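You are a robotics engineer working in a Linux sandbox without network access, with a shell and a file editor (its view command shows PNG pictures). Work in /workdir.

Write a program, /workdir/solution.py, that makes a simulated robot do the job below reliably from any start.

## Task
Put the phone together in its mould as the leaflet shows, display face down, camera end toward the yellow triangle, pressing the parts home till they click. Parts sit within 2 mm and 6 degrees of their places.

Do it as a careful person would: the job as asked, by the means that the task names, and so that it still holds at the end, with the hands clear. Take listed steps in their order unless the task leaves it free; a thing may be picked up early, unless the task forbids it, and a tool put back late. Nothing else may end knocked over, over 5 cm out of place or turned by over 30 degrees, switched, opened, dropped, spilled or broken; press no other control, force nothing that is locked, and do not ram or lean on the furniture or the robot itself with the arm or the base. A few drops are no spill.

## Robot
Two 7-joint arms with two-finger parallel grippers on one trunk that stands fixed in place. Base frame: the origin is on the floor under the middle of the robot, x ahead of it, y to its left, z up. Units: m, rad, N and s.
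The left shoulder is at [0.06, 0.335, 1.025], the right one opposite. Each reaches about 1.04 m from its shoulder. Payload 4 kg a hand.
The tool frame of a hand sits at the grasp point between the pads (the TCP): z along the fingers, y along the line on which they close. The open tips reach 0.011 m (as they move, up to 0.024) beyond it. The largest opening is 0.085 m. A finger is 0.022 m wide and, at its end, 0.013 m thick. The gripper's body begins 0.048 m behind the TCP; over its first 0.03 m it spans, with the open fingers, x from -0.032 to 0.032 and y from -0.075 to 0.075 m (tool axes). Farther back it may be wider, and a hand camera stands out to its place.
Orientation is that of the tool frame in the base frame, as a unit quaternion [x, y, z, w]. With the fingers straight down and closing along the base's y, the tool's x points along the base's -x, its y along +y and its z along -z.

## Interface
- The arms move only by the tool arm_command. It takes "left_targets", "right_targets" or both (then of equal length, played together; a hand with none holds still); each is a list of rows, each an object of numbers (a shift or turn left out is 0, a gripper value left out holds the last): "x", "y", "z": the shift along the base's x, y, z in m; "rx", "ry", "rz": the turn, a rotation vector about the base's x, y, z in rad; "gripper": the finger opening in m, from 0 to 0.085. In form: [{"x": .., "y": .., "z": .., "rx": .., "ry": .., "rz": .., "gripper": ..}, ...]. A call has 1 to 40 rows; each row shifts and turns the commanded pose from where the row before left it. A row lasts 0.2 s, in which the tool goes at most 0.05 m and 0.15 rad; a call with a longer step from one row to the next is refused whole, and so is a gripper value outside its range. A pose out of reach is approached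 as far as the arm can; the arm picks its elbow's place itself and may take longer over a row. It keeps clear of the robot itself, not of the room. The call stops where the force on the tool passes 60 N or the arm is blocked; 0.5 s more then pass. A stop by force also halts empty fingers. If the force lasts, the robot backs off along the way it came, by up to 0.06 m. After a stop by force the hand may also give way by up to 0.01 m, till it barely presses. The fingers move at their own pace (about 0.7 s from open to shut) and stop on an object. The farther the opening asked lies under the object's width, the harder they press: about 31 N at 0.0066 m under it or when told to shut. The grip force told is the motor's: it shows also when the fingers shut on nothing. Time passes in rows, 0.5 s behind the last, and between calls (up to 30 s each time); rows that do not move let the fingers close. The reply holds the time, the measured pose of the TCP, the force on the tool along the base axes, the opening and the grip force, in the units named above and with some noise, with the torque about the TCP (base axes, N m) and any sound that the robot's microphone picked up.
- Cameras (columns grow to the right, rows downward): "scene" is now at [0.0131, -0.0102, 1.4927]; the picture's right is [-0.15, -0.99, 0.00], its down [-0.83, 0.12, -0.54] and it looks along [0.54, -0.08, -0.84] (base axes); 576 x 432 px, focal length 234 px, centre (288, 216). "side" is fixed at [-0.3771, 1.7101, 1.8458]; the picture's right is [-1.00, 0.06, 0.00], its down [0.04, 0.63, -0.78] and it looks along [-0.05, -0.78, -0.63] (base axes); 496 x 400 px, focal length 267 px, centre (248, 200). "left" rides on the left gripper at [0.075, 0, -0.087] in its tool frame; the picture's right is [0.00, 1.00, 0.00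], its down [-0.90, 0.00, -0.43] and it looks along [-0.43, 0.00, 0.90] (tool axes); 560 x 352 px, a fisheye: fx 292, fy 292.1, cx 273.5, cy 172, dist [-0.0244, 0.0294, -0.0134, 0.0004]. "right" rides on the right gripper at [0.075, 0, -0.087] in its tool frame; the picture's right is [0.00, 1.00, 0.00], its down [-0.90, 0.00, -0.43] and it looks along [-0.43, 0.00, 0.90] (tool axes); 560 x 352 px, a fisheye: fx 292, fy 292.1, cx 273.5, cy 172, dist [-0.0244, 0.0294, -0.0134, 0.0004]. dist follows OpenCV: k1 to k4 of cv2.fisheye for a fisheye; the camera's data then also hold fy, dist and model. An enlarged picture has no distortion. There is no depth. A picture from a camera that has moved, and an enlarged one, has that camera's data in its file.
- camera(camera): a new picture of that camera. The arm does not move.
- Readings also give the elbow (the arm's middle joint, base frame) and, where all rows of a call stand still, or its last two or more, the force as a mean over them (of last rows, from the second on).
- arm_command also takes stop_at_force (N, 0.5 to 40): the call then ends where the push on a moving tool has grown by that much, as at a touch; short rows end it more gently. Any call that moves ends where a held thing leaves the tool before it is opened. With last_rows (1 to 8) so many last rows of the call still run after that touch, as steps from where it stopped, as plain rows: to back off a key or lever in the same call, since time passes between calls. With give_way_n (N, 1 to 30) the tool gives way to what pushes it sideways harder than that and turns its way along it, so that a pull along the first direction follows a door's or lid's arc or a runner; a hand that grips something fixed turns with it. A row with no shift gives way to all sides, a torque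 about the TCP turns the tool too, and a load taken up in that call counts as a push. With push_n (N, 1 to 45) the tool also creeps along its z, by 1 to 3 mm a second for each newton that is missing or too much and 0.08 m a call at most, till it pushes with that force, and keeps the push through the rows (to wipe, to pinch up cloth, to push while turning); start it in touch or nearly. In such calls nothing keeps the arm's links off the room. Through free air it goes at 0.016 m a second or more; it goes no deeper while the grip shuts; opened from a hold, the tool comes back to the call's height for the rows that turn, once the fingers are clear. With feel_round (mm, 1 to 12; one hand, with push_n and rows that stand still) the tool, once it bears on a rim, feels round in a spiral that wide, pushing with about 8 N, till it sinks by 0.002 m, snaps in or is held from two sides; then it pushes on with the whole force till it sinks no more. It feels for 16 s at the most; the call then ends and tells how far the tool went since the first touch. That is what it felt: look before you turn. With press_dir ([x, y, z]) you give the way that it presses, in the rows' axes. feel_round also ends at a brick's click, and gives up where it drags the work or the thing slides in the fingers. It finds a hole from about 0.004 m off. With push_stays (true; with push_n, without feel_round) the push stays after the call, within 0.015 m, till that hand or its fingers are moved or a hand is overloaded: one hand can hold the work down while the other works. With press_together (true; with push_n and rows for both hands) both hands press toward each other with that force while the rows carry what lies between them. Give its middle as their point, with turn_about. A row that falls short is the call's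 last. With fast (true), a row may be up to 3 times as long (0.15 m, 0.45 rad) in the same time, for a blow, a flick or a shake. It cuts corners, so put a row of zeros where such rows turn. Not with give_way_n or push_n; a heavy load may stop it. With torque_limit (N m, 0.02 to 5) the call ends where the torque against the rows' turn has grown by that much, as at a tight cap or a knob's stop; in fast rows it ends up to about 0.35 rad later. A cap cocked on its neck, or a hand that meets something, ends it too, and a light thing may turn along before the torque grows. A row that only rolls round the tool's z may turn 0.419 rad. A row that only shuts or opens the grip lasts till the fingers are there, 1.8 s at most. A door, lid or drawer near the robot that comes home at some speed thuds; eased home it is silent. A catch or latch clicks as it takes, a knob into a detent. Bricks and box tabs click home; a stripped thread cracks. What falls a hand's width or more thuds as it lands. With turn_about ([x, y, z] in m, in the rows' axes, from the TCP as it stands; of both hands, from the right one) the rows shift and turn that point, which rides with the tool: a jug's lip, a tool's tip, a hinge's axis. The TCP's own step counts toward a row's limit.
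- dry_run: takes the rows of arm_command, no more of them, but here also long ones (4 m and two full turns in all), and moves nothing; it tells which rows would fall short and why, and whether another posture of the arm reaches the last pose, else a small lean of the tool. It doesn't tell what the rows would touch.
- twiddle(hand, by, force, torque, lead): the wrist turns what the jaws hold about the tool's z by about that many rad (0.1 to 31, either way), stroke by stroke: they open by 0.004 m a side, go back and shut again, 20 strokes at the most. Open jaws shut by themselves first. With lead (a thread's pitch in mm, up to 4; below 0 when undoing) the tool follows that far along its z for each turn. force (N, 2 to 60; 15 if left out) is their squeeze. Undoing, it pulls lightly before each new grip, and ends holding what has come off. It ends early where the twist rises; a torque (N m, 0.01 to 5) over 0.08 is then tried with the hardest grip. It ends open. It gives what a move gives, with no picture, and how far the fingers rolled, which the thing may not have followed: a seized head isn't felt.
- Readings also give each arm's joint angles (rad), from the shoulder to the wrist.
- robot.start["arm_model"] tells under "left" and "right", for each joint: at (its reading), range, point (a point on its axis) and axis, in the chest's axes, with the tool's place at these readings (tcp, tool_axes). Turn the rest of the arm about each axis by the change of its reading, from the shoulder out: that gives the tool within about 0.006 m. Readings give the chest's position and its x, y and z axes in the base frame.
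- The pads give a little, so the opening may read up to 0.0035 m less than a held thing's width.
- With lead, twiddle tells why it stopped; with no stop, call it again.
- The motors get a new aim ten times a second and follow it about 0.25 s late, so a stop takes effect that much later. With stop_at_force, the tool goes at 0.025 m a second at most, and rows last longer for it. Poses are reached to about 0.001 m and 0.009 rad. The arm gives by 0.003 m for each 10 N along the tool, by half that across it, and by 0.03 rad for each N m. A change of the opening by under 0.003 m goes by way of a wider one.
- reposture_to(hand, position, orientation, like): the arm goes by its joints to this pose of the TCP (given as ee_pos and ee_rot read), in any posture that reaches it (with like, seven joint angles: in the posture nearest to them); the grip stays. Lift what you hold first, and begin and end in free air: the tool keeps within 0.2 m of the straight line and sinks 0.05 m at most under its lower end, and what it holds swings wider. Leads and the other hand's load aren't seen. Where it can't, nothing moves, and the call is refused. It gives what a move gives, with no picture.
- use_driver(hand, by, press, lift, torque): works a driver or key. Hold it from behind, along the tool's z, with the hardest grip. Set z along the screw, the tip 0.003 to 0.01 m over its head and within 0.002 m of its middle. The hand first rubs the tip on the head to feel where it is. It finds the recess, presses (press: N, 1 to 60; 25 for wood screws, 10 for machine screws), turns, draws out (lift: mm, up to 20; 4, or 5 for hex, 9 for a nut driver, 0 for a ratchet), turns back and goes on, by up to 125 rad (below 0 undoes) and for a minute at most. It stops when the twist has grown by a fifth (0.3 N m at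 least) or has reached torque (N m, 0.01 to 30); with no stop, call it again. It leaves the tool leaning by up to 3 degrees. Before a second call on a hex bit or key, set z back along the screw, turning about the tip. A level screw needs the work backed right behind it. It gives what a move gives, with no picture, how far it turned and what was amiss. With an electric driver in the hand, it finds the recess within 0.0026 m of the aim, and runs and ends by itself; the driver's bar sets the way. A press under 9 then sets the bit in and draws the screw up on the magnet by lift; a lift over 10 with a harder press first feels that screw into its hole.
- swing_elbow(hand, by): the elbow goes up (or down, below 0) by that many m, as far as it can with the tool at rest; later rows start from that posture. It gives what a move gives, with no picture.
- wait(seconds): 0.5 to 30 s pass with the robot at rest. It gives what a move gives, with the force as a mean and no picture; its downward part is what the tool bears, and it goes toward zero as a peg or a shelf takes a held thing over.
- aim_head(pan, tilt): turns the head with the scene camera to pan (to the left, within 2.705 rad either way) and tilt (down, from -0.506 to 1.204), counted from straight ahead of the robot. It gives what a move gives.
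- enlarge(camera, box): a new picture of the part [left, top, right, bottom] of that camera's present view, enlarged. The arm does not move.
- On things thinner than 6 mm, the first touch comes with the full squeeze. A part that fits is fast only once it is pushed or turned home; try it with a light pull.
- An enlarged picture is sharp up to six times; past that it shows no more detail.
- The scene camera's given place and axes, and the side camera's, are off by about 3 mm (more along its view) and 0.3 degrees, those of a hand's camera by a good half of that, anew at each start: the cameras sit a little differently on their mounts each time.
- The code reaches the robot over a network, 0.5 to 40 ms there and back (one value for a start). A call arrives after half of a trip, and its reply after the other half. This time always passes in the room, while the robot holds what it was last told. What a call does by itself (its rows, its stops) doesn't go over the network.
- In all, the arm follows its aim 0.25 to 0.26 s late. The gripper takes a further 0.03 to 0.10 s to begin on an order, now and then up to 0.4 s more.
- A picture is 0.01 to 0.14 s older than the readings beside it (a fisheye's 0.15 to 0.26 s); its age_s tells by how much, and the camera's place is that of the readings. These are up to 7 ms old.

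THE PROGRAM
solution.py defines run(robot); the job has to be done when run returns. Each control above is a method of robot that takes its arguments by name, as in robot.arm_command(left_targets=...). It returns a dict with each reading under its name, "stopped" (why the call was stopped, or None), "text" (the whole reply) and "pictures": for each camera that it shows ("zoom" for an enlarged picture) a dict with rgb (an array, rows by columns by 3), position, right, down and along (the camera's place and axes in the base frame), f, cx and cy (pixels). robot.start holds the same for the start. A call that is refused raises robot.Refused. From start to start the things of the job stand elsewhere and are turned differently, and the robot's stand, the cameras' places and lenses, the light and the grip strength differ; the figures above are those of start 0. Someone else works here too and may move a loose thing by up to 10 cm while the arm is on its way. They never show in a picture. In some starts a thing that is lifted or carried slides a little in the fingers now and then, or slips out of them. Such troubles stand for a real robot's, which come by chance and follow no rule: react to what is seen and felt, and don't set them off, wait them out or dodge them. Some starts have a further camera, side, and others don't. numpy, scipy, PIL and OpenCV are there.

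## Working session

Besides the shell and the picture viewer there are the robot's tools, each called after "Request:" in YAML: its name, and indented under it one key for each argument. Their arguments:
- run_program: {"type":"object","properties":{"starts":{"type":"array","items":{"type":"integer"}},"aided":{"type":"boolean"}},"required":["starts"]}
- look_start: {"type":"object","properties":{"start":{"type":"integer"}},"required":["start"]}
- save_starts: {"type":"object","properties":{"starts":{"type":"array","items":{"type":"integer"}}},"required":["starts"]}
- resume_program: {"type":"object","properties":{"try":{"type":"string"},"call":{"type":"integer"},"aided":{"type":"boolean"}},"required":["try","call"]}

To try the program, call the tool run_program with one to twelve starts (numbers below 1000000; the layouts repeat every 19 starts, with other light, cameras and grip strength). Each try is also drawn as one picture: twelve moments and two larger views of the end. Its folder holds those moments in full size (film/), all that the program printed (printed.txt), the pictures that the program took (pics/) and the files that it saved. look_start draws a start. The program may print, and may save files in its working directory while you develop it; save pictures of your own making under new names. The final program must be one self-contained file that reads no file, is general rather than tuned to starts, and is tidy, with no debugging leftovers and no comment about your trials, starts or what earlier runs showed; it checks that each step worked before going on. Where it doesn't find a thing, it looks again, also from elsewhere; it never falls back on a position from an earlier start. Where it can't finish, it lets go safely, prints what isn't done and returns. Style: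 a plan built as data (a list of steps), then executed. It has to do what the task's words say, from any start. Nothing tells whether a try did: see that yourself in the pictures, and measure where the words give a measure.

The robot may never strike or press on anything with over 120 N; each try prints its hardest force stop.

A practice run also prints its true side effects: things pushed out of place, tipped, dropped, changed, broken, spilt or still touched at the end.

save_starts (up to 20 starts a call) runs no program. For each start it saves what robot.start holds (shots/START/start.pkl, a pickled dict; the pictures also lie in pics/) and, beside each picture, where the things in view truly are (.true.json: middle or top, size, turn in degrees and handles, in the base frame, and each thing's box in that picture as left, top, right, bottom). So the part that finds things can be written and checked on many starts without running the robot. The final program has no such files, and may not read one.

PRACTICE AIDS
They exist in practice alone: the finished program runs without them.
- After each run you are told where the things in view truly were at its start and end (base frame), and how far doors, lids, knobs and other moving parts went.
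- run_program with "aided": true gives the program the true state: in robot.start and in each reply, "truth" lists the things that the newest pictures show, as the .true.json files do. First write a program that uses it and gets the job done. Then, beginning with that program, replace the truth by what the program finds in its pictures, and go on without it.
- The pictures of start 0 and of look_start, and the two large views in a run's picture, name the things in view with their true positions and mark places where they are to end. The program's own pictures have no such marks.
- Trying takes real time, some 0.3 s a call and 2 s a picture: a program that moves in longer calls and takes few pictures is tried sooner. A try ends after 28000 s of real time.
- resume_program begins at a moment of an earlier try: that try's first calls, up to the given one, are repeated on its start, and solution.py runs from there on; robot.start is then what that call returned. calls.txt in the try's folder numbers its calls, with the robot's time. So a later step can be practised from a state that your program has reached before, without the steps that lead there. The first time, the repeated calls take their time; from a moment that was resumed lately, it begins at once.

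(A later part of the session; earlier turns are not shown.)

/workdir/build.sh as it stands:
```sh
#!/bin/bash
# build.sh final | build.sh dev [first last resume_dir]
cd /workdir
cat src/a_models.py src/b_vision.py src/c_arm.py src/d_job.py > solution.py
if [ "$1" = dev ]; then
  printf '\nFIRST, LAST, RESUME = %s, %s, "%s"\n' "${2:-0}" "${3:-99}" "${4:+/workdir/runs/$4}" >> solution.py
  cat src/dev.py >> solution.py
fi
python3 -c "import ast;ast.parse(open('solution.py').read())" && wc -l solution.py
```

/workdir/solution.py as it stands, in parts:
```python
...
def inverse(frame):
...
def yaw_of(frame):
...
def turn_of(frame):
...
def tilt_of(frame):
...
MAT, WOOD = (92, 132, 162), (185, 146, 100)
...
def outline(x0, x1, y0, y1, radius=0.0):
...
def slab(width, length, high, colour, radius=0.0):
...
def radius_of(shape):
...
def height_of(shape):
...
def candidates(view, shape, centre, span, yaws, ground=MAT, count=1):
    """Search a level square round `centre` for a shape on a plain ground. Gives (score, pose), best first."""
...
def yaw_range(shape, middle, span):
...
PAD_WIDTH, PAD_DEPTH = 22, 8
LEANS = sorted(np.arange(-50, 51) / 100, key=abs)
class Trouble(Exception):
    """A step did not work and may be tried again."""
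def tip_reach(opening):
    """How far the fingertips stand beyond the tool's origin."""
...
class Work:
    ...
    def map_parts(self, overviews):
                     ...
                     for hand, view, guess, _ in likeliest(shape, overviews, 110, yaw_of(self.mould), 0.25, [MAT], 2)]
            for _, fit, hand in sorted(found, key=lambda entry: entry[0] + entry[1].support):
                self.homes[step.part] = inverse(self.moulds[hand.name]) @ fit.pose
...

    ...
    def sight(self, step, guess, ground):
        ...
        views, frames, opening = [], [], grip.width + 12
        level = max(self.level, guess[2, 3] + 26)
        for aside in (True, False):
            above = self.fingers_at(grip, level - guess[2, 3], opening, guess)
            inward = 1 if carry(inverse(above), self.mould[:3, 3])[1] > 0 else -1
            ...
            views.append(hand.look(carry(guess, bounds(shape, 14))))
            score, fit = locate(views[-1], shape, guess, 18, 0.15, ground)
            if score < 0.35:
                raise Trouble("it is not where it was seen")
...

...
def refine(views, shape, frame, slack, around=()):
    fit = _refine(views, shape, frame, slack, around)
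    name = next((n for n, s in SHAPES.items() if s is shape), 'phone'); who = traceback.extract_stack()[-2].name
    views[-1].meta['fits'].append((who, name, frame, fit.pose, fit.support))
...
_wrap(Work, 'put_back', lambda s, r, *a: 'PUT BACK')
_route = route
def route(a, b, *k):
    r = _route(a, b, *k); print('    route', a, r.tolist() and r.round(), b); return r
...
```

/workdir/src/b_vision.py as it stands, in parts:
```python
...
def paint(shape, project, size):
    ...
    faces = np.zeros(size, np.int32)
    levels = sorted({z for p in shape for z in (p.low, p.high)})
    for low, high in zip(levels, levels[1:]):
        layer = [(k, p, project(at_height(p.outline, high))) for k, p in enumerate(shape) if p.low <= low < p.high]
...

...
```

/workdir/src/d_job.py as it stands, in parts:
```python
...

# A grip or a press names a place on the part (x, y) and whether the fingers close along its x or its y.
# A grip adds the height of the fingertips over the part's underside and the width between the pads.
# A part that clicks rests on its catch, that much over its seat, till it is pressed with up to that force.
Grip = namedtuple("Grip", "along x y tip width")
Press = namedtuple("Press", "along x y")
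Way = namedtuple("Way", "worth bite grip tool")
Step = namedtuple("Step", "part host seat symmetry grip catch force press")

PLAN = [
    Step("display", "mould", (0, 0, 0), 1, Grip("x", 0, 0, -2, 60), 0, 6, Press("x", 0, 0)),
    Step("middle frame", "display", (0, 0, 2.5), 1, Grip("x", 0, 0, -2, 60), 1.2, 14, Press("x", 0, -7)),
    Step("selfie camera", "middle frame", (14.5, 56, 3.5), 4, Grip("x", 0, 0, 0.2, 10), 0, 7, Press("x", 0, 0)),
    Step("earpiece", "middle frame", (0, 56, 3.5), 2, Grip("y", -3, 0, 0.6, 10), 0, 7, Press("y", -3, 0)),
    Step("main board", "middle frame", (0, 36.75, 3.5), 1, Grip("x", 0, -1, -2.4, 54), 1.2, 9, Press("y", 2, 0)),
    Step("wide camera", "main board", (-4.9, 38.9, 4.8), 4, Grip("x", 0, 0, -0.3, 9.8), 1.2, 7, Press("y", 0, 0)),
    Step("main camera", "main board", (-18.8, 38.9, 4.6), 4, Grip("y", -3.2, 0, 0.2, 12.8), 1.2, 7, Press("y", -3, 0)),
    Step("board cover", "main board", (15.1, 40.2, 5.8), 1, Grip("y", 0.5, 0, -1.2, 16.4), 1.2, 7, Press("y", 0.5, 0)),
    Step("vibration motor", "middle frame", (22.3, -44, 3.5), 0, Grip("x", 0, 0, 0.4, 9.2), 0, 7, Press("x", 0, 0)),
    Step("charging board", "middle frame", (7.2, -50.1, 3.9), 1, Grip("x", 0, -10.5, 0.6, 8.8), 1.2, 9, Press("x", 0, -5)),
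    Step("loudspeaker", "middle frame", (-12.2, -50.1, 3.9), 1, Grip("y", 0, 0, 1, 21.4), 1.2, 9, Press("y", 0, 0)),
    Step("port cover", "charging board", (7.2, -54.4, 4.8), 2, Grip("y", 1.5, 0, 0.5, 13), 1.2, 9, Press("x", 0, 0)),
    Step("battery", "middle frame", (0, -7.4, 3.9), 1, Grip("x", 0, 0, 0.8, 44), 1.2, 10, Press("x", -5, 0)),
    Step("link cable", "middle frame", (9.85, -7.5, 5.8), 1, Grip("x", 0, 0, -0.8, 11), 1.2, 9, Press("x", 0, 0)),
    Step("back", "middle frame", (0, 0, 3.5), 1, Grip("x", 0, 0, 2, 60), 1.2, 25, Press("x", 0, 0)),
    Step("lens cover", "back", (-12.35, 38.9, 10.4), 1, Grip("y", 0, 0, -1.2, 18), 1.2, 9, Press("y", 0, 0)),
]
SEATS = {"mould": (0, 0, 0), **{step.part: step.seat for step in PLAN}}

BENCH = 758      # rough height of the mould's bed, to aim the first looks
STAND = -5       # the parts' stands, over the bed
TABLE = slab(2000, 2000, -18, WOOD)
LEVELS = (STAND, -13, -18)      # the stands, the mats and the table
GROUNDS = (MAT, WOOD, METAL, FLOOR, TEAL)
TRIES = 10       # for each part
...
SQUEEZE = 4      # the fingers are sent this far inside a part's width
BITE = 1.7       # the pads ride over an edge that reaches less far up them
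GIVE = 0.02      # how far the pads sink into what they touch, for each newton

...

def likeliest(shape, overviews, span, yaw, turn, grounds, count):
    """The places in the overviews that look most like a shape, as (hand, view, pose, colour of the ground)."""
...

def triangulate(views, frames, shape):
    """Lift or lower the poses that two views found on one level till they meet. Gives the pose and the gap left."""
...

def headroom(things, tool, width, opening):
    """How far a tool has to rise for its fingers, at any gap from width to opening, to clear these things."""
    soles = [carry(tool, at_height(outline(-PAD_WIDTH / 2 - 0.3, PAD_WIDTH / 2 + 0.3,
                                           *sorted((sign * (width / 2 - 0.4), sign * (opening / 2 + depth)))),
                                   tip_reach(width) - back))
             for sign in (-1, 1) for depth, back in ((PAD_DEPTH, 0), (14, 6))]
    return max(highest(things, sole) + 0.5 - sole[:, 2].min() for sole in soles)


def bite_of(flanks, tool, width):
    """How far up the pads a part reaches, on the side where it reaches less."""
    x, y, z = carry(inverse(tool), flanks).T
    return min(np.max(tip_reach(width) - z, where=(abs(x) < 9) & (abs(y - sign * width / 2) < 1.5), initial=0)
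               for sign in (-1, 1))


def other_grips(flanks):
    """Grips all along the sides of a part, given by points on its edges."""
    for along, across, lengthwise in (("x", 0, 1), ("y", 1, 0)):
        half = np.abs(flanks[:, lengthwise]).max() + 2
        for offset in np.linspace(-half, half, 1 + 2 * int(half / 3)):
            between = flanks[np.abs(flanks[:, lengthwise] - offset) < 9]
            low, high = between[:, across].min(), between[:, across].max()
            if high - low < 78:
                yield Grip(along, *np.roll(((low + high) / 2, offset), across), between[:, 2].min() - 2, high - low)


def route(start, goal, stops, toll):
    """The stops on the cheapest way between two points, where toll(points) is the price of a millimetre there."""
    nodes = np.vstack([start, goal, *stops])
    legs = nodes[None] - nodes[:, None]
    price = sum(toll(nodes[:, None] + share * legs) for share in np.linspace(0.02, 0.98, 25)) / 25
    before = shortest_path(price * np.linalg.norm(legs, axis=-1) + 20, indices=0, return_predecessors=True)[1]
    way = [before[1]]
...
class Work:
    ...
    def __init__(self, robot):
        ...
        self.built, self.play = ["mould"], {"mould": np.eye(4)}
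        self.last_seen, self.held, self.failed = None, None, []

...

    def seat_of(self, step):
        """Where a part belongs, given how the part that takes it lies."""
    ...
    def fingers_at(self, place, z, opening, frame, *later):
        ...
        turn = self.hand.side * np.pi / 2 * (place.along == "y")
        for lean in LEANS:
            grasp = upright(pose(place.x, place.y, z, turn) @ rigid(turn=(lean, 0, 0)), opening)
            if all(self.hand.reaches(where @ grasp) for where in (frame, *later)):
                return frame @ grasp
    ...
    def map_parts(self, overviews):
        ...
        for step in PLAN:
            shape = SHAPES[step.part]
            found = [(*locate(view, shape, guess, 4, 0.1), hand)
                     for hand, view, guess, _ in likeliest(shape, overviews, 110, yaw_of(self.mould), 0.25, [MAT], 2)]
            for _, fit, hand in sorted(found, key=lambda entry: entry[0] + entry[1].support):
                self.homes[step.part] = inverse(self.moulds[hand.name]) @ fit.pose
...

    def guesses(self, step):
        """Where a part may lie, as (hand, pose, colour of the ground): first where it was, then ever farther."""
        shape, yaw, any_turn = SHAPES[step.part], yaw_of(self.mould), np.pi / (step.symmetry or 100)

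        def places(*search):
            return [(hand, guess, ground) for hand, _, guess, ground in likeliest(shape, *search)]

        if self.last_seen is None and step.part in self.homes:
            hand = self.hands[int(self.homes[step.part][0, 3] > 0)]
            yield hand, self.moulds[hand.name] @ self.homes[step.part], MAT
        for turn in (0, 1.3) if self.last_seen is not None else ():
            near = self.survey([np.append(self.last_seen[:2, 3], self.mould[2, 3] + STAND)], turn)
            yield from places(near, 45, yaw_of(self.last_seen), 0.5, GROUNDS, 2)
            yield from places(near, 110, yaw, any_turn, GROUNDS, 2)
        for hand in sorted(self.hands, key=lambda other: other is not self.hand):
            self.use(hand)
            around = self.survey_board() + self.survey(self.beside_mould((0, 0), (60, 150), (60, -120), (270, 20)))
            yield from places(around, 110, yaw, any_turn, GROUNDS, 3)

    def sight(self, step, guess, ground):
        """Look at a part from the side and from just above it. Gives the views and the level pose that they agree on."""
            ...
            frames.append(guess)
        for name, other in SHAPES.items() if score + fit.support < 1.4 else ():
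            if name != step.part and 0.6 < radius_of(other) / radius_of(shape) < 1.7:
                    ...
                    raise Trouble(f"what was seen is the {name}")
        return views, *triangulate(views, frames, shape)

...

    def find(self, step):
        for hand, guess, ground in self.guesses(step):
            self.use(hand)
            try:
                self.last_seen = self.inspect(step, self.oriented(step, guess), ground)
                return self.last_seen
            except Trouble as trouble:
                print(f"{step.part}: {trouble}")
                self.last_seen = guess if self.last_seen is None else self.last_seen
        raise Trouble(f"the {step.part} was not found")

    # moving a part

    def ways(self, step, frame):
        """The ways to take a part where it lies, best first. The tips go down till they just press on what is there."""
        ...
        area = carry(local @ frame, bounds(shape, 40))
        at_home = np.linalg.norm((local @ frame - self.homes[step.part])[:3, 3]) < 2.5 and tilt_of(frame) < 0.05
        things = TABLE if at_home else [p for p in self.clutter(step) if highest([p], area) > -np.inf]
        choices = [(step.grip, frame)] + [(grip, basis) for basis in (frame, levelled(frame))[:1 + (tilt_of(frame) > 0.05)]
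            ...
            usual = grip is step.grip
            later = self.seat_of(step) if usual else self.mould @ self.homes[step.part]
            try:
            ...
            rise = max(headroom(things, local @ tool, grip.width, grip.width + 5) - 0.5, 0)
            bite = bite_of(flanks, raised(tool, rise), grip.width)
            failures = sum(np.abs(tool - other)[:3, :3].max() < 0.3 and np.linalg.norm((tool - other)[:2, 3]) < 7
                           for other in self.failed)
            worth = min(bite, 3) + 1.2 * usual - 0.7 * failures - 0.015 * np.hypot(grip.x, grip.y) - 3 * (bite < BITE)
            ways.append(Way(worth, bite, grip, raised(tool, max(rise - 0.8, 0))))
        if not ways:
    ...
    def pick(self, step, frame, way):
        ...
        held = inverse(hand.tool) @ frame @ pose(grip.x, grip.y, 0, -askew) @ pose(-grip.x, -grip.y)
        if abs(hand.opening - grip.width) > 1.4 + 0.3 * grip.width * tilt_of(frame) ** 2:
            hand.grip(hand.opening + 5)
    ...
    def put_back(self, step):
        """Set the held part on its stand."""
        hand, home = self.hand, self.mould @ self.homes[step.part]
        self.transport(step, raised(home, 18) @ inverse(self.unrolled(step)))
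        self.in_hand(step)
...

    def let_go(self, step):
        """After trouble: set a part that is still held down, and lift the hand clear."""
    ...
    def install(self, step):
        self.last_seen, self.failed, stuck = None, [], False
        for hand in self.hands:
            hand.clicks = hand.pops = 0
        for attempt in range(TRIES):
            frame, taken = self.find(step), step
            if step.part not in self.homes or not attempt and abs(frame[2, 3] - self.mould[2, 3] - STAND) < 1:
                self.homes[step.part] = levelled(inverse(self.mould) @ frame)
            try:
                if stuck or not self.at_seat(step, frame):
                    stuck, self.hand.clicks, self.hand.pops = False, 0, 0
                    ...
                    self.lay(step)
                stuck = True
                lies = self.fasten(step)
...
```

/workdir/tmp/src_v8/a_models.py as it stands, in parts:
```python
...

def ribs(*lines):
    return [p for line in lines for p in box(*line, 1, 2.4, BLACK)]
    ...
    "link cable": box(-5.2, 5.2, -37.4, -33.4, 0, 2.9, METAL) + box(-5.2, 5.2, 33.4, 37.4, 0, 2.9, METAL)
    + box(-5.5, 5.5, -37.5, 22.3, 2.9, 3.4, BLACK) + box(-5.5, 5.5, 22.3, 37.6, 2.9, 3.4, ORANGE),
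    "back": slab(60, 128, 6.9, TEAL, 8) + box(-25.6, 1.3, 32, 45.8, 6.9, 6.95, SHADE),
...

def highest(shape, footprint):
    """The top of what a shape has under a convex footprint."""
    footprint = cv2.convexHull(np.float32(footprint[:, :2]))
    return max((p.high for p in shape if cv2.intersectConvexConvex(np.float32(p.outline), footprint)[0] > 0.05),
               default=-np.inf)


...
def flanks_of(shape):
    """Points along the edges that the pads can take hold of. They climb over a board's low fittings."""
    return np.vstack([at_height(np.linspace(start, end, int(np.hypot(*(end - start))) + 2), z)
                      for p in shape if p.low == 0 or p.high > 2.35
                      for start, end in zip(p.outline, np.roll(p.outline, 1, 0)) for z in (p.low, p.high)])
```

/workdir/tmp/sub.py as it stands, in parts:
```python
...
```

View /workdir/tmp/m.png

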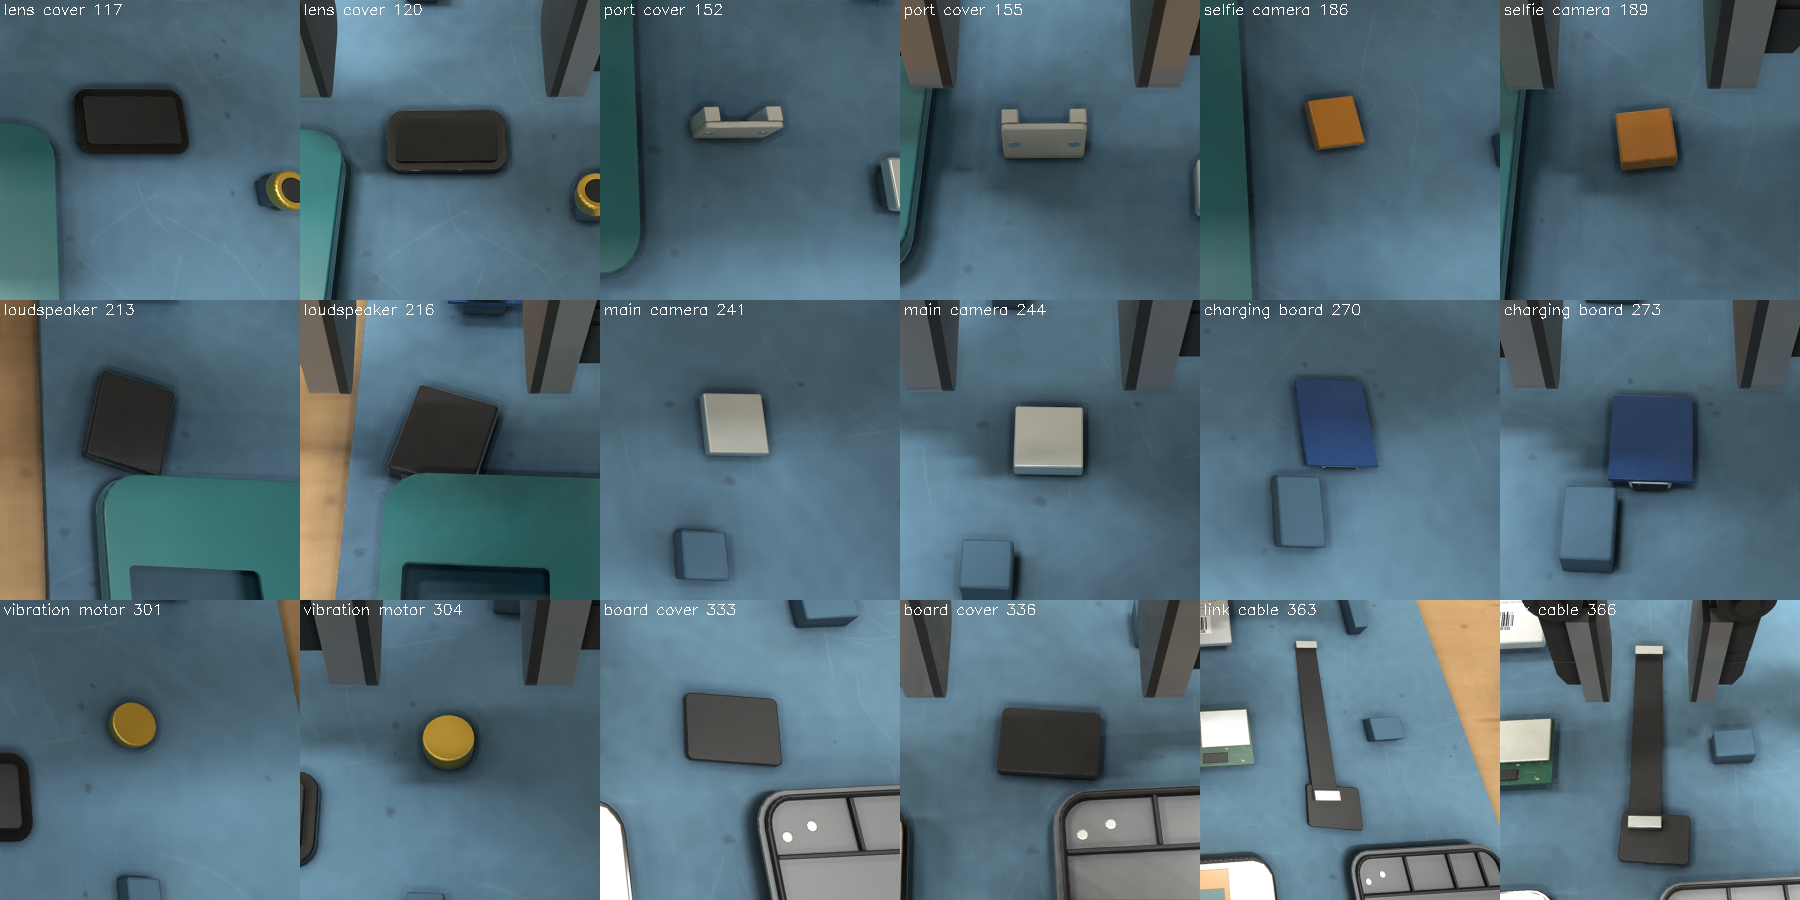

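```bash
cd /workdir; cat > tmp/p4.py <<'EOF'
from sub import *
import re
sub(A, '''def ribs(*lines):''', '''def tumbled(shape, turn):
    """A shape as it rests on the ground after a turn onto its back or onto a side."""
    corners = carry(turn, bounds(shape))
    rest = pose(*-corners.mean(0)[:2], -corners[:, 2].min()) @ turn
    solids = [carry(rest, np.vstack([at_height(p.outline, z) for z in (p.low, p.high)])).round(2) for p in shape]
    return [p._replace(outline=cv2.convexHull(np.float32(solid[:, :2]))[:, 0].astype(float),
                       low=solid[:, 2].min(), high=solid[:, 2].max()) for p, solid in zip(shape, solids)]


def ribs(*lines):''')
sub(A, '''box(-5.5, 5.5, 22.3, 37.6, 2.9, 3.4, ORANGE)''', '''box(-5.5, 5.5, 22.3, 37.6, 2.9, 3, BLACK, sharp=False)
    + box(-5.5, 5.5, 22.3, 37.6, 3, 3.4, ORANGE)''')
sub(A, '''    footprint = cv2.convexHull(np.float32(footprint[:, :2]))
''', '''    footprint = cv2.convexHull(np.float32(footprint[:, :2]))
    if cv2.contourArea(footprint) < 0.05:
        return -np.inf
''')
sub(A, '''    """Points along the edges that the pads can take hold of. They climb over a board's low fittings."""
''', '''    """Points along the edges of a shape."""
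''')
sub(A, '''                      for p in shape if p.low == 0 or p.high > 2.35
''', '''                      for p in shape
''')
sub(A, "\n\n\n\ndef highest", "\n\n\ndef highest")

s = open(D).read()
s = s.replace('SHAPES[step.part]', 'step.shape'); open(D, 'w').write(s)
cut(D, '# A grip or a press names', 'PLAN = [', '''# A grip or a press names a place on the part (x, y) and whether the fingers close along its x or its y.
# A grip adds the height of the fingertips over the part's underside and the width between the pads;
# one that leans holds the part by the pads' lowest corners.
Grip = namedtuple("Grip", "along x y tip width lean", defaults=[0])
Press = namedtuple("Press", "along x y lean", defaults=[0])
Way = namedtuple("Way", "worth bite grip tool")


class Step(namedtuple("Step", "part host seat symmetry grip catch force press roll spin", defaults=[0, 0])):
    """One part of the leaflet. One that clicks rests on its catch, that much over its seat, till it is pressed.

    Roll and spin tell how a part that has fallen lies.
    """

    @property
    def shape(self):
        turn = rigid(turn=(self.roll, 0, 0)) @ pose(yaw=self.spin)
        return tumbled(SHAPES[self.part], turn) if self.roll else SHAPES[self.part]

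    def tumbles(self):
        """The part on its back and on those sides that can bear it, each with the grip that turns it over."""
        for roll, quarter in [(np.pi, 0)] + [(np.pi / 2, k) for k in range(4 // (self.symmetry or 4))]:
            lying = self._replace(roll=roll, spin=quarter * np.pi / 2, symmetry=self.symmetry if roll == np.pi else 1)
            half_width, half_length, height = bounds(lying.shape)[-1]
            if half_length > 0.108 * height:
                yield lying._replace(grip=Grip("x", 0, 0, max(height / 2 - 6, 0), 2 * half_width, LEAN))


''')
sub(D, 'BITE = 1.7       # the pads ride over an edge that reaches less far up them\n', '''BITE = 1.95      # the pads ride over an edge that reaches less far up them
LEAN = 0.72      # of a grip with the pads' corners
''')
EOF
cd tmp; python3 p4.py; cd ..; cat > tmp/t22.py <<'EOF'
exec(open('/workdir/tmp/lv.py').read())
S={s.part:s for s in PLAN}
def rate(v,name,T,span=8):
    out=[]
    for l in [S[name],*S[name].tumbles()]:
        s,f=locate(v,l.shape,T,span,np.pi); out.append(f'{s:.2f}+{f.support:.2f}={s+f.support:.2f}')
    return '  '.join(out)
V=views('047_start2'); M=pickle.load(open('/workdir/runs/034_start2/state0.pkl','rb'))['moulds']['right']
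at={'lens cover':(175,31),'port cover':(170,-70),'selfie camera':(169,-30),'loudspeaker':(101,43),'main camera':(179,109),'charging board':(122,106),'vibration motor':(214,46),'board cover':(-154,34),'link cable':(-156,74)}
print('TUMBLED')
for n,p in at.items():
    m=[m for m in V.values() if m['step']==n][-1]; t=time.time(); print(n.ljust(16),rate(load('047_start2',m),n,M@pose(*p,-13)),f'{time.time()-t:.0f}s')
print('UPRIGHT')
V=views('046_start22')
for m in V.values():
    f=[f for f in m['fits'] if f[0]=='inspect']
    if f: print(m['step'].ljust(16),rate(load('046_start22',m),m['step'],f[-1][3]))
EOF
python3 tmp/t22.py
```

```text
TUMBLED
lens cover       0.81+0.32=1.14  0.91+0.74=1.65 0s
port cover       0.62+0.35=0.96  0.61+0.27=0.88  0.73+0.70=1.43  0.49+0.52=1.02 1s
selfie camera    0.60+0.53=1.13  0.89+0.99=1.88  0.81+0.43=1.23 0s
loudspeaker      0.55+0.21=0.76  0.75+0.29=1.05  0.69+0.13=0.82  0.66+0.12=0.78  0.69+0.12=0.81  0.66+0.29=0.95 1s
main camera      0.19+0.14=0.33  0.73+0.99=1.72  0.46+0.49=0.95 0s
charging board   0.33+0.23=0.56  0.65+0.61=1.26 0s
vibration motor  0.60+0.61=1.21  0.91+1.00=1.91  0.81+0.32=1.13 0s
board cover      0.61+0.51=1.12  0.82+0.98=1.80 0s
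link cable       0.48+0.66=1.14  0.79+0.75=1.54  0.36+0.23=0.59  0.35+0.30=0.65 2s
UPRIGHT
display          0.88+0.67=1.55  0.19+0.05=0.23
middle frame     0.93+0.74=1.67  0.39+0.49=0.88
selfie camera    0.87+0.93=1.80  0.67+0.98=1.65  0.58+0.47=1.05
earpiece         0.92+0.99=1.90  0.57+0.98=1.55  0.54+0.08=0.62  0.78+0.37=1.15
main board       0.81+0.83=1.64  0.40+0.06=0.46
wide camera      0.79+0.94=1.72  0.30+0.96=1.26  0.53+0.16=0.69
main camera      0.78+0.96=1.74  0.50+0.99=1.50  0.55+0.44=0.99
board cover      0.82+0.90=1.72  0.49+0.25=0.74
vibration motor  0.85+0.97=1.83  0.76+0.99=1.75  0.69+0.28=0.97
charging board   0.69+0.86=1.55  0.33+0.18=0.52
loudspeaker      0.87+0.85=1.72  0.46+0.76=1.22  0.49+0.37=0.86  0.48+0.10=0.58  0.42+0.18=0.60  0.43+0.07=0.50
port cover       0.86+0.81=1.67  0.81+0.60=1.41  0.36+0.07=0.43  0.57+0.07=0.64
battery          0.80+1.00=1.80  0.81+1.00=1.80
link cable       0.78+0.84=1.62  0.55+0.62=1.17  0.35+0.07=0.42  0.35+0.00=0.35
back             0.75+0.68=1.43  0.72+0.70=1.41
lens cover       0.78+0.88=1.66  0.69+0.68=1.37
```

```bash
cd /workdir; cat > tmp/p5.py <<'EOF'
from sub import *
cut(D, 'def likeliest(', 'def triangulate(', '''def likeliest(lyings, overviews, span, yaw, turn, grounds, count):
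    """The places in the overviews that look most like a part that lies in one of these ways."""
    found = [Guess(score, lying, hand, view, frame, ground)
             for lying, (hand, point, view), ground in itertools.product(lyings, overviews, grounds)
             for yaws in [yaw_range(lying.shape, yaw, min(turn, np.pi / (lying.symmetry or 100)))]
             for score, frame in candidates(view, lying.shape, point, span, yaws, ground, count)]
    places = []
    for guess in sorted(found, key=lambda guess: -guess.score):
        if guess.score > 0.3 and all(np.linalg.norm((guess.pose - other.pose)[:2, 3]) > 12 for other in places):
            places.append(guess)
    return places[:count]


def check_identity(step, view, frame, ground, merit):
    """Make sure that a view shows no other part better, nor this part lying another way."""
    own, = (other for other in PLAN if other.part == step.part)
    rivals = [(other, 0.2 * (bool(other.roll) - bool(step.roll))) for other in (own, *own.tumbles())
              if (other.roll, other.spin) != (step.roll, step.spin)]
    if merit < 1.4 or step.roll:
        rivals += [(other, 0.3 * (not step.roll)) for other in PLAN
                   if other is not own and 0.6 < radius_of(other.shape) / radius_of(step.shape) < 1.7]
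    for other, margin in rivals:
        score, fit = locate(view, other.shape, frame, 6, np.pi, ground)
        if score + fit.support > max(merit + margin, 1.35):
            raise Trouble(f"what was seen is the {other.part}" + " fallen over" * bool(other.roll))


''')
sub(D, 'Way = namedtuple("Way", "worth bite grip tool")\n', 'Way = namedtuple("Way", "worth bite grip tool")\nGuess = namedtuple("Guess", "score step hand view pose ground")\n')
cut(D, 'def headroom(', 'def route(', '''def headroom(things, tool, width, opening):
    """How far a tool has to rise for its fingers, at any gap from width to opening, to clear these things."""
    side = PAD_WIDTH / 2 + 0.3
    profile = ([(-side, up) for up in (36, 22, 12, 5)] + [(x, 0) for x in np.linspace(-side, side, 5)]
               + [(side, up) for up in (5, 12, 22, 36)])
    faces = [carry(tool, [(x, sign * y, tip_reach(width) - back - up)
                          for x, up in strip for y in (width / 2 - 0.4, opening / 2 + depth)])
             for sign in (-1, 1) for depth, back in ((PAD_DEPTH, 0), (14, 6)) for strip in zip(profile, profile[1:])]
    return max(highest(things, face) + 0.5 - face[:, 2].min() for face in faces)


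def bite_of(flanks, tool, grip):
    """How far up the pads a part reaches, on the side where it reaches less."""
    x, y, z = carry(inverse(tool), flanks).T
    between = abs(x) < PAD_WIDTH / 2 - (0.1 if grip.lean else 2)
    return min(np.max(tip_reach(grip.width) - z, where=between & (abs(y - sign * grip.width / 2) < 1.6), initial=0)
               for sign in (-1, 1))


def other_grips(flanks):
    """Grips all along the sides of a part, given by points on its edges."""
    for along, across, lengthwise in (("x", 0, 1), ("y", 1, 0)):
        half = np.abs(flanks[:, lengthwise]).max() + 2
        for offset in np.linspace(-half, half, 1 + 2 * int(half / 3)):
            between = flanks[np.abs(flanks[:, lengthwise] - offset) < 9]
            low, high = between[:, across].min(), between[:, across].max()
            for lean in (0, LEAN, -LEAN) if abs(offset) < half - 4 else (0,):
                if high - low < 78:
                    place = np.roll(((low + high) / 2, offset), across)
                    yield Grip(along, *place, between[:, 2].min() - 2, high - low, lean)


''')
sub(D, '''        for lean in LEANS:
            grasp = upright(pose(place.x, place.y, z, turn) @ rigid(turn=(lean, 0, 0)), opening)
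''', '''        corner = pose(y=np.sign(place.lean) * PAD_WIDTH / 2)
        for lean in [place.lean] if place.lean else LEANS:
            grasp = upright(pose(place.x, place.y, z, turn) @ rigid(turn=(lean, 0, 0)) @ corner, opening)
''')
cut(D, '''            shape = step.shape
            found = [(*locate(view, shape, guess''', '''            for _, fit, hand in sorted(''', '''            found = [(*locate(guess.view, step.shape, guess.pose, 4, 0.1), guess.hand)
                     for guess in likeliest([step], overviews, 110, yaw_of(self.mould), 0.25, [MAT], 2)]
''')
cut(D, '    def guesses(self, step):', '    def sight(self', '''    def guesses(self, step):
        """Where and how a part may lie: first as it was, then ever farther away."""
        yaw, tumbles = yaw_of(self.mould), list(step.tumbles())
        if self.last_seen is None and step.part in self.homes:
            hand = self.hands[int(self.homes[step.part][0, 3] > 0)]
            yield Guess(1, step, hand, None, self.moulds[hand.name] @ self.homes[step.part], MAT)
        for turn in (0, 1.3) if self.last_seen is not None else ():
            near = self.survey([np.append(self.last_seen[:2, 3], self.mould[2, 3] + STAND)], turn)
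            yield from likeliest([self.lying], near, 45, yaw_of(self.last_seen), 0.5, GROUNDS, 2)
            yield from likeliest([step], near, 110, yaw, np.pi, GROUNDS, 2)
            yield from likeliest(tumbles, near, 70, yaw, np.pi, GROUNDS, 2)
        for hand in sorted(self.hands, key=lambda other: other is not self.hand):
            self.use(hand)
            around = self.survey_board() + self.survey(self.beside_mould((0, 0), (60, 150), (60, -120), (270, 20)))
            yield from likeliest([step], around, 110, yaw, np.pi, GROUNDS, 3)
            yield from likeliest(tumbles, around, 110, yaw, np.pi, GROUNDS[:2], 2)

''')
sub(D, "hand, shape, grip = self.hand, step.shape, step.grip\n        views, frames", "hand, shape, grip = self.hand, step.shape, step.grip._replace(lean=0)\n        views, frames")
cut(D, "        for name, other in SHAPES.items() if score", "        return views, *triangulate", '''        if self.last_seen is not None or score + fit.support < 1.4:
            check_identity(step, views[-1], guess, ground, score + fit.support)
''')
cut(D, "    def find(self, step):", "    # moving a part", '''    def find(self, step):
        """Gives the step as its part lies, and the part's pose."""
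        for guess in self.guesses(step):
            self.use(guess.hand)
            try:
                self.last_seen = self.inspect(guess.step, self.oriented(guess.step, guess.pose), guess.ground)
                self.lying = guess.step
                return self.lying, self.last_seen
            except Trouble as trouble:
                print(f"{step.part}: {trouble}")
                self.last_seen = guess.pose if self.last_seen is None else self.last_seen
        raise Trouble(f"the {step.part} was not found")

''')
sub(D, "self.last_seen, self.held, self.failed = None, None, []", "self.last_seen, self.lying, self.held, self.failed = None, None, None, []")
sub(D, '''        at_home = np.linalg.norm((local @ frame - self.homes[step.part])[:3, 3]) < 2.5 and tilt_of(frame) < 0.05
''', '''        home = self.home_of(step)
        at_home = np.linalg.norm((frame - home)[:3, 3]) < 2.5 and tilt_of(frame) < 0.05 and not step.roll
''')
sub(D, "later = self.seat_of(step) if usual else self.mould @ self.homes[step.part]", "later = self.seat_of(step) if usual and not step.roll else home")
sub(D, "bite_of(flanks, raised(tool, rise), grip.width)", "bite_of(flanks, raised(tool, rise), grip)")
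sub(D, '''            worth = min(bite, 3) + 1.2 * usual - 0.7 * failures - 0.015 * np.hypot(grip.x, grip.y) - 3 * (bite < BITE)
''', '''            worth = (min(bite, 3) - 3 * (bite < BITE) + (1.2 if usual else -1.5 * abs(grip.lean))
                     - 0.7 * failures - 0.015 * np.hypot(grip.x, grip.y))
''')
sub(D, "> 1.4 + 0.3 * grip.width * tilt_of(frame) ** 2:", "> 1.4 + 1.6 * abs(grip.lean) + 0.3 * grip.width * tilt_of(frame) ** 2:")
sub(D, '''        """Set the held part on its stand."""
        hand, home = self.hand, self.mould @ self.homes[step.part]
''', '''        """Set the held part on its stand, or on the mat if it has fallen over."""
        hand, home = self.hand, self.home_of(step)
''')
sub(D, '''    def let_go(self, step):''', '''    def turn_over(self, step):
        """Swing the hand till the held part shows its face, or tips onto it, and let it go over the mat."""
        hand, spot = self.hand, self.home_of(step)
        lean = min(step.roll - LEAN, 1.22)
        above = upright(spot @ pose(0, 10, 60, np.pi), step.grip.width)
        target = upright(spot @ pose(0, 10, 0, np.pi) @ rigid(turn=(-lean, 0, 0)), step.grip.width)
        undersides = [carry(target, [(-49, 0, -76), (-PAD_WIDTH / 2, 0, tip_reach(step.grip.width))])[:, 2] - (15, 0),
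                      carry(target @ self.held, bounds(step.shape))[:, 2]]
        target = raised(target, spot[2, 3] + 3 - np.concatenate(undersides).min())
        hand.travel(above, self.level + 25, stride=25)
        hand.move(raised(target, 25), stride=25)
        hand.feel(target, 4, 3)
        hand.grip(hand.opening + 6)
        self.last_seen, self.held = spot, None
        hand.move(raised(hand.tool, 35), stride=8)
        hand.move(above)
        hand.unwind()

    def let_go(self, step):''')
sub(D, '''    def seat_of(self, step):''', '''    def home_of(self, step):
        """Where a part is set down: on its stand or, if it has fallen over, where its mat has most room."""
        if not step.roll:
            return self.mould @ self.homes[step.part]
        mat = np.float32(max(self.mats, key=lambda p: -self.hand.side * p.outline[0, 0]).outline)
        things = [np.float32(p.outline) for p in self.clutter(step) if p.high > MAT_TOP]
        half = bounds(step.shape)[-1, 1]

        def room(spot):
            wrist = carry(self.mould, (spot[0], spot[1] - 260, 100))
            cramped = np.linalg.norm(wrist - self.hand.shoulder) < 310
            far = not self.hand.reaches(upright(self.mould @ pose(*spot, 40), 0))
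            ends = [(spot[0], spot[1] + along) for along in (-half, 0, half)]
            inside = min(cv2.pointPolygonTest(mat, end, True) for end in ends)
            beside = -max(cv2.pointPolygonTest(thing, end, True) for thing in things for end in ends)
            return min(inside, beside) - 100 * (cramped or far)

        spots = itertools.product(*(np.arange(low, high, 8.0) for low, high in zip(mat.min(0), mat.max(0))))
        return self.mould @ pose(*max(spots, key=room), MAT_TOP)

    def seat_of(self, step):''')
sub(D, '''TABLE = slab(2000, 2000, -18, WOOD)
LEVELS = (STAND, -13, -18)      # the stands, the mats and the table
''', '''MAT_TOP = -13
TABLE = slab(2000, 2000, -18, WOOD)
LEVELS = (STAND, MAT_TOP, height_of(TABLE))
''')
sub(D, "        self.last_seen, self.failed, stuck = None, [], False\n", "        self.last_seen, self.lying, self.failed, stuck = None, step, [], False\n")
sub(D, '''            frame, taken = self.find(step), step
''', '''            taken, frame = self.find(step)
''')
cut(D, "                if stuck or not self.at_seat", "                stuck = True", '''                if stuck or taken.roll or not self.at_seat(step, frame):
                    stuck, self.hand.clicks, self.hand.pops = False, 0, 0
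                    way = self.ways(taken, frame)[0]
                    usual, taken = way.grip is taken.grip, taken._replace(grip=way.grip)
                    self.pick(taken, frame, way)
                    if not usual:
                        self.put_back(taken)
                        continue
                    if taken.roll:
                        self.turn_over(taken)
                        self.lying = step
                        continue
                    self.lay(step)
''')
EOF
cd tmp; python3 p5.py; cd ..; ./build.sh dev; python3 -m pyflakes solution.py 2>&1 | head; grep -n "self.homes\[step.part\]" src/d_job.py
```

```text
1580 solution.py
python3.13: No module named pyflakes
204:            return self.mould @ self.homes[step.part]
344:                self.homes[step.part] = inverse(self.moulds[hand.name]) @ fit.pose
353:            hand = self.hands[int(self.homes[step.part][0, 3] > 0)]
354:            yield Guess(1, step, hand, None, self.moulds[hand.name] @ self.homes[step.part], MAT)
700:                self.homes[step.part] = levelled(inverse(self.mould) @ frame)
```

```bash
cd /workdir; cat > tmp/p6.py <<'EOF'
from sub import *
sub(D, '''            score, fit = locate(views[-1], shape, guess, 18, 0.15, ground)
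''', '''            score, fit = max((locate(views[-1], shape, guess @ pose(yaw=turn), 18, 0.15, ground) for turn in turns), key=merit)
''')
sub(D, '''        level = max(self.level, guess[2, 3] + 26)
''', '''        level = max(self.level, guess[2, 3] + 26)
        turns = (0, np.pi) if step.symmetry == 1 and self.last_seen is not None else (0,)
''')
sub(D, '''def likeliest(''', '''def merit(located):
    score, fit = located[:2]
    return score + fit.support


def likeliest(''')
sub(D, "sorted(found, key=lambda entry: entry[0] + entry[1].support)", "sorted(found, key=merit)")
sub(D, "def check_identity(step, view, frame, ground, merit):", "def check_identity(step, view, frame, ground, own_merit):")
sub(D, "    if merit < 1.4 or step.roll:", "    if own_merit < 1.4 or step.roll:")
sub(D, '''        score, fit = locate(view, other.shape, frame, 6, np.pi, ground)
        if score + fit.support > max(merit + margin, 1.35):
''', '''        if merit(locate(view, other.shape, frame, 6, np.pi, ground)) > max(own_merit + margin, 1.35):
''')
sub(DEV, "_route = route\n", "_wrap(Work, 'turn_over', lambda s, r, *a: 'TURNED OVER')\n_wrap(Work, 'find', lambda s, r, *a: f'FOUND roll {r[0].roll:.1f} spin {r[0].spin:.1f} {(inverse(s.mould)@r[1])[:3,3]} {np.degrees(turn_of(inverse(s.mould)@r[1]))}')\n_route = route\n")
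sub(DEV, "name = next((n for n, s in SHAPES.items() if s is shape), 'phone')", "name = next((n for n, s in SHAPES.items() if s is shape), 'tumbled')")
EOF
cd tmp; python3 p6.py; cd ..; cat > tmp/e17.py <<'EOF'

class Done(Exception): pass
def _run(robot):
    w = Work(robot); w.prepare(); S = {s.part: s for s in PLAN}; w.play.update({n: np.eye(4) for n in SEATS})
    truth = lambda name: [(carry(inverse(w.mould), np.multiply(e['centre'], 1000)).round(), e['yaw'], e['tilt']) for e in DEV['truth'] or [] if name in e['name']]
    if abs(w.mould[0, 3] - 505) > 20 or abs(w.mould[1, 3] + 15) > 20: cases = CASES[1]
    else:
        cases = CASES[0]
        for s in PLAN[:BUILD]: w.install(s)
    guesses, find = Work.guesses, Work.find
    for name, x, y, z, yaw, roll in cases:
        step = S[name]; w.last_seen = None; DEV['step'] = name; Work.guesses, Work.find = guesses, find; print('== sabotage', name)
        try:
            _, frame = w.find(step); h = w.hand; width = 2 * bounds(SHAPES[name])[-1, 0]
            if not roll:
                w.pick(step, frame, w.ways(step, frame)[0]); t = w.mould @ pose(x, y, z, yaw) @ inverse(w.held)
                h.travel(t, w.level, stride=25); h.grip(h.opening + 4); w.held = None; h.move(raised(h.tool, 10), stride=3)
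            else:
                t = upright(frame @ pose(z=2) @ rigid(turn=(0.78, 0, 0)) @ pose(z=-4), width)
                h.move(raised(t, 25), width + 6); h.feel(raised(t, 1), 4); h.settle(t, 0.5, 0.02); h.grip(width - SQUEEZE)
                h.move(raised(h.tool, 4), stride=2); h.move(raised(h.tool, 45), stride=8)
                t = upright(w.mould @ pose(x, y, z, np.pi + yaw) @ rigid(turn=(0.78 - roll, 0, 0)), width)
                mid = upright(w.mould @ pose(x, y, 55, np.pi + yaw), width)
                h.move(mid); h.move(raised(t, 25)); h.feel(t, 4, 3); h.grip(width + 6); h.move(raised(h.tool, 35), stride=8); h.move(mid); h.unwind()
        except Trouble as e: print('T', name, e); w.held = None; w.let_go(step); continue
        first = [w.mould @ pose(x, y, 20)]; c0 = DEV['calls']; story = []
        def g(self, step):
            if first: self.last_seen = first.pop()
            return guesses(self, step)
        def f(self, step):
            try:
                r = find(self, step); story.append(f'{np.degrees(r[0].roll):.0f}'); return r
            finally: story.append(f'({truth(name)[0][2] if truth(name) else "?"})'); print('  SEEN', truth(name))
        def lay(self, step): self.put_back(step); raise Done()
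        Work.guesses, Work.find, Work.lay = g, f, lay
        try: w.install(step)
        except Done: print('R', name, 'OK', DEV['calls'] - c0, ' '.join(story))
        except Trouble as e: print('R', name, 'FAILED', e, DEV['calls'] - c0, ' '.join(story))
    w.hand.park()
TAIL = 30; TRIES = 6
EOF
./build.sh dev; cat tmp/e17.py >> solution.py; cat >> solution.py <<'EOF'
BUILD = 2
CASES = [[('main board', -160, 42, -3, 0.3, 0), ('board cover', -150, 60, 18, 0.4, 2.03), ('wide camera', 0, 0, 25, 0, 2.03), ('charging board', 41, 15, 8, 0.15, 0), ('link cable', -155, 100, 26, -0.2, 2.03)],
         [('lens cover', 172, 55, 18, 0.5, 2.03), ('selfie camera', 168, -10, -4, -0.3, 1.57), ('port cover', 120, 130, 18, 0.2, 2.03), ('earpiece', 168, 0, 18, 0.6, 2.03), ('charging board', 122, 70, 18, 0, 2.03), ('loudspeaker', 175, 125, 0, 0.3, 1.57)]]
EOF
```

```text
1587 solution.py
```

Request:
run_program:
  starts: [0,2]
  aided: true

```text
start 0: the program ran to its end; ended at 1174 s after 856 calls; force stops 0; side effects: none; picture: runs/048_start0/film.png
truly, at the start (base frame, m): cleaned display middle [0.438, 0.174, 0.754], turned -89.0 degrees; earpiece middle [0.421, -0.223, 0.755], turned -89.0 degrees; selfie camera middle [0.469, -0.222, 0.755], turned -89.0 degrees; vibration motor middle [0.517, -0.221, 0.755], turned -89.0 degrees; middle frame middle [0.439, 0.084, 0.755], turned -89.0 degrees; main board middle [0.548, 0.175, 0.754], turned -89.0 degrees; board cover middle [0.549, 0.085, 0.754], turned -89.0 degrees; small battery middle [0.622, 0.176, 0.755], turned -89.0 degrees; link cable middle [0.623, 0.086, 0.755], turned -89.0 degrees; phone back middle [0.463, -0.132, 0.756], turned -89.0 degrees; charging board middle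 [0.583, -0.116, 0.755], turned -89.0 degrees; main camera middle [0.584, -0.174, 0.755], turned -89.0 degrees; wide camera middle [0.585, -0.232, 0.755], turned -89.0 degrees; loudspeaker middle [0.647, -0.115, 0.755], turned -89.0 degrees; port cover middle [0.648, -0.173, 0.755], turned -89.0 degrees; lens cover middle [0.649, -0.231, 0.754], turned -89.0 degrees
truly, at the end (base frame, m): cleaned display middle [0.505, -0.015, 0.759], turned -90.0 degrees; earpiece middle [0.421, -0.223, 0.755], turned -89.0 degrees; selfie camera middle [0.469, -0.222, 0.755], turned -89.0 degrees; vibration motor middle [0.517, -0.221, 0.755], turned -89.0 degrees; middle frame middle [0.505, -0.015, 0.762], turned -90.0 degrees; main board middle [0.548, 0.176, 0.754], turned -89.0 degrees; board cover middle [0.548, 0.085, 0.754], turned -89.0 degrees; small battery middle [0.622, 0.176, 0.755], turned -89.0 degrees; link cable middle [0.622, 0.087, 0.755], turned -89.0 degrees; phone back middle [0.463, -0.132, 0.756], turned -89.0 degrees; charging board middle [0.527, -0.055, 0.749], turned -82.0 degrees; main camera middle [0.584, -0.174, 0.755], turned -89.0 degrees; wide camera middle [0.585, -0.232, 0.755], turned 91.0 degrees; loudspeaker middle [0.647, -0.115, 0.755], turned -89.0 degrees; port cover middle [0.648, -0.173, 0.755], turned -89.0 degrees; lens cover middle [0.649, -0.231, 0.754], turned -89.0 degrees
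R main board OK 66 0 (12) 0 (0)
board cover: its edges do not fit the pictures
R board cover OK 42 0 (180)
wide camera: what was seen is the wide camera fallen over
wide camera: it is not where it was seen
wide camera: what was seen is the wide camera fallen over
wide camera: it is not where it was seen
wide camera: it is not where it was seen
wide camera: it is not where it was seen
wide camera: it is not where it was seen
wide camera: it is not where it was seen
wide camera: the views of it do not agree
wide camera: it is not where it was seen
wide camera: it is not where it was seen
wide camera: what was seen is the wide camera fallen over
R wide camera OK 191 180 (180) 90 (90) 180 (180) 0 (0)
charging board: the fingers did not close on it
charging board: the fingers did not close on it
charging board: the fingers did not close on it
charging board: the fingers did not close on it
charging board: the fingers did not close on it
charging board: the fingers did not close on it
R charging board FAILED the charging board could not be put in 149 0 (0) 0 (0) 0 (0) 0 (0) 0 (0) 0 (0)
R link cable OK 95 0 (0) 0 (0)
== done link cable calls 95 real 154s

start 2: the program ran to its end; ended at 1568 s after 1035 calls; force stops 0; side effects: none; picture: runs/048_start2/film.png
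truly, at the start (base frame, m): cleaned display middle [0.508, 0.195, 0.754], turned -87.0 degrees; earpiece middle [0.473, -0.221, 0.755], turned -93.0 degrees; selfie camera middle [0.521, -0.223, 0.755], turned -93.0 degrees; middle frame middle [0.512, 0.105, 0.755], turned -87.0 degrees; main board middle [0.618, 0.2, 0.754], turned -87.0 degrees; board cover middle [0.622, 0.11, 0.754], turned -87.0 degrees; small battery middle [0.692, 0.203, 0.755], turned -87.0 degrees; link cable middle [0.696, 0.113, 0.755], turned -87.0 degrees; phone back middle [0.521, -0.133, 0.756], turned -93.0 degrees; charging board middle [0.641, -0.125, 0.755], turned -93.0 degrees; main camera middle [0.639, -0.183, 0.755], turned -93.0 degrees; port cover middle [0.702, -0.186, 0.755], turned -93.0 degrees; lens cover middle [0.7, -0.244, 0.754], turned -93.0 degrees; spacer sleeve middle [0.465, 0.29, 0.762], turned -90.0 degrees; large parts board middle [0.588, 0.153, 0.748], turned -87.0 degrees; spacer sleeve middle [0.541, 0.29, 0.762], turned -90.0 degrees
truly, at the end (base frame, m): cleaned display middle [0.508, 0.195, 0.754], turned -87.0 degrees; earpiece middle [0.473, -0.22, 0.755], turned 89.0 degrees; selfie camera middle [0.52, -0.221, 0.755], turned 85.0 degrees; vibration motor middle [0.572, -0.239, 0.747], turned 65.0 degrees; middle frame middle [0.512, 0.105, 0.755], turned -87.0 degrees; main board middle [0.618, 0.2, 0.754], turned -87.0 degrees; board cover middle [0.622, 0.11, 0.754], turned -87.0 degrees; small battery middle [0.692, 0.203, 0.755], turned -87.0 degrees; link cable middle [0.696, 0.113, 0.755], turned -87.0 degrees; phone back middle [0.521, -0.128, 0.756], turned -90.0 degrees; charging board middle [0.553, -0.182, 0.747], turned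 -92.0 degrees; main camera middle [0.639, -0.182, 0.755], turned -93.0 degrees; wide camera middle [0.636, -0.24, 0.755], turned -93.0 degrees; loudspeaker middle [0.705, -0.127, 0.755], turned -92.0 degrees; port cover middle [0.703, -0.185, 0.758], turned 88.0 degrees; lens cover middle [0.594, -0.19, 0.746], turned -91.0 degrees
truly, parts that move: press lid turns from 0 (shut) to 105 (open) degrees: -0 at the start, -0 to -0 on the way, -0 at the end; glass cleaner trigger turns from 0 (shut) to 20 (open) degrees: -0 at the start, -0 to -0 on the way, -0 at the end
lens cover: the fingers did not close on it
lens cover: the fingers did not close on it
lens cover: the fingers did not close on it
lens cover: the fingers did not close on it
R lens cover FAILED the lens cover could not be put in 203 180 (180) 180 (180) 180 (180) 180 (180) 180 (180) 180 (180)
R selfie camera OK 63 0 (0) 0 (0)
R port cover OK 70 0 (180) 0 (180)
R earpiece OK 37 0 (0)
charging board: it is not where it was seen
charging board: the views of it do not agree
charging board: the views of it do not agree
charging board: it is not where it was seen
charging board: it is not where it was seen
charging board: the views of it do not agree
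charging board: it is not where it was seen
charging board: it is not where it was seen
charging board: the views of it do not agree
charging board: the views of it do not agree
charging board: it is not where it was seen
charging board: its edges do not fit the pictures
charging board: its edges do not fit the pictures
charging board: the fingers did not close on it
charging board: the fingers did not close on it
charging board: the fingers did not close on it
R charging board FAILED the charging board could not be put in 283 180 (171) 180 (171) 180 (164) 0 (0) 0 (0) 0 (0)
loudspeaker: what was seen is the port cover
loudspeaker: what was seen is the port cover
loudspeaker: what was seen is the port cover
loudspeaker: what was seen is the port cover
R loudspeaker OK 123 90 (90) 0 (9) 0 (0)
== done loudspeaker calls 123 real 255s
```

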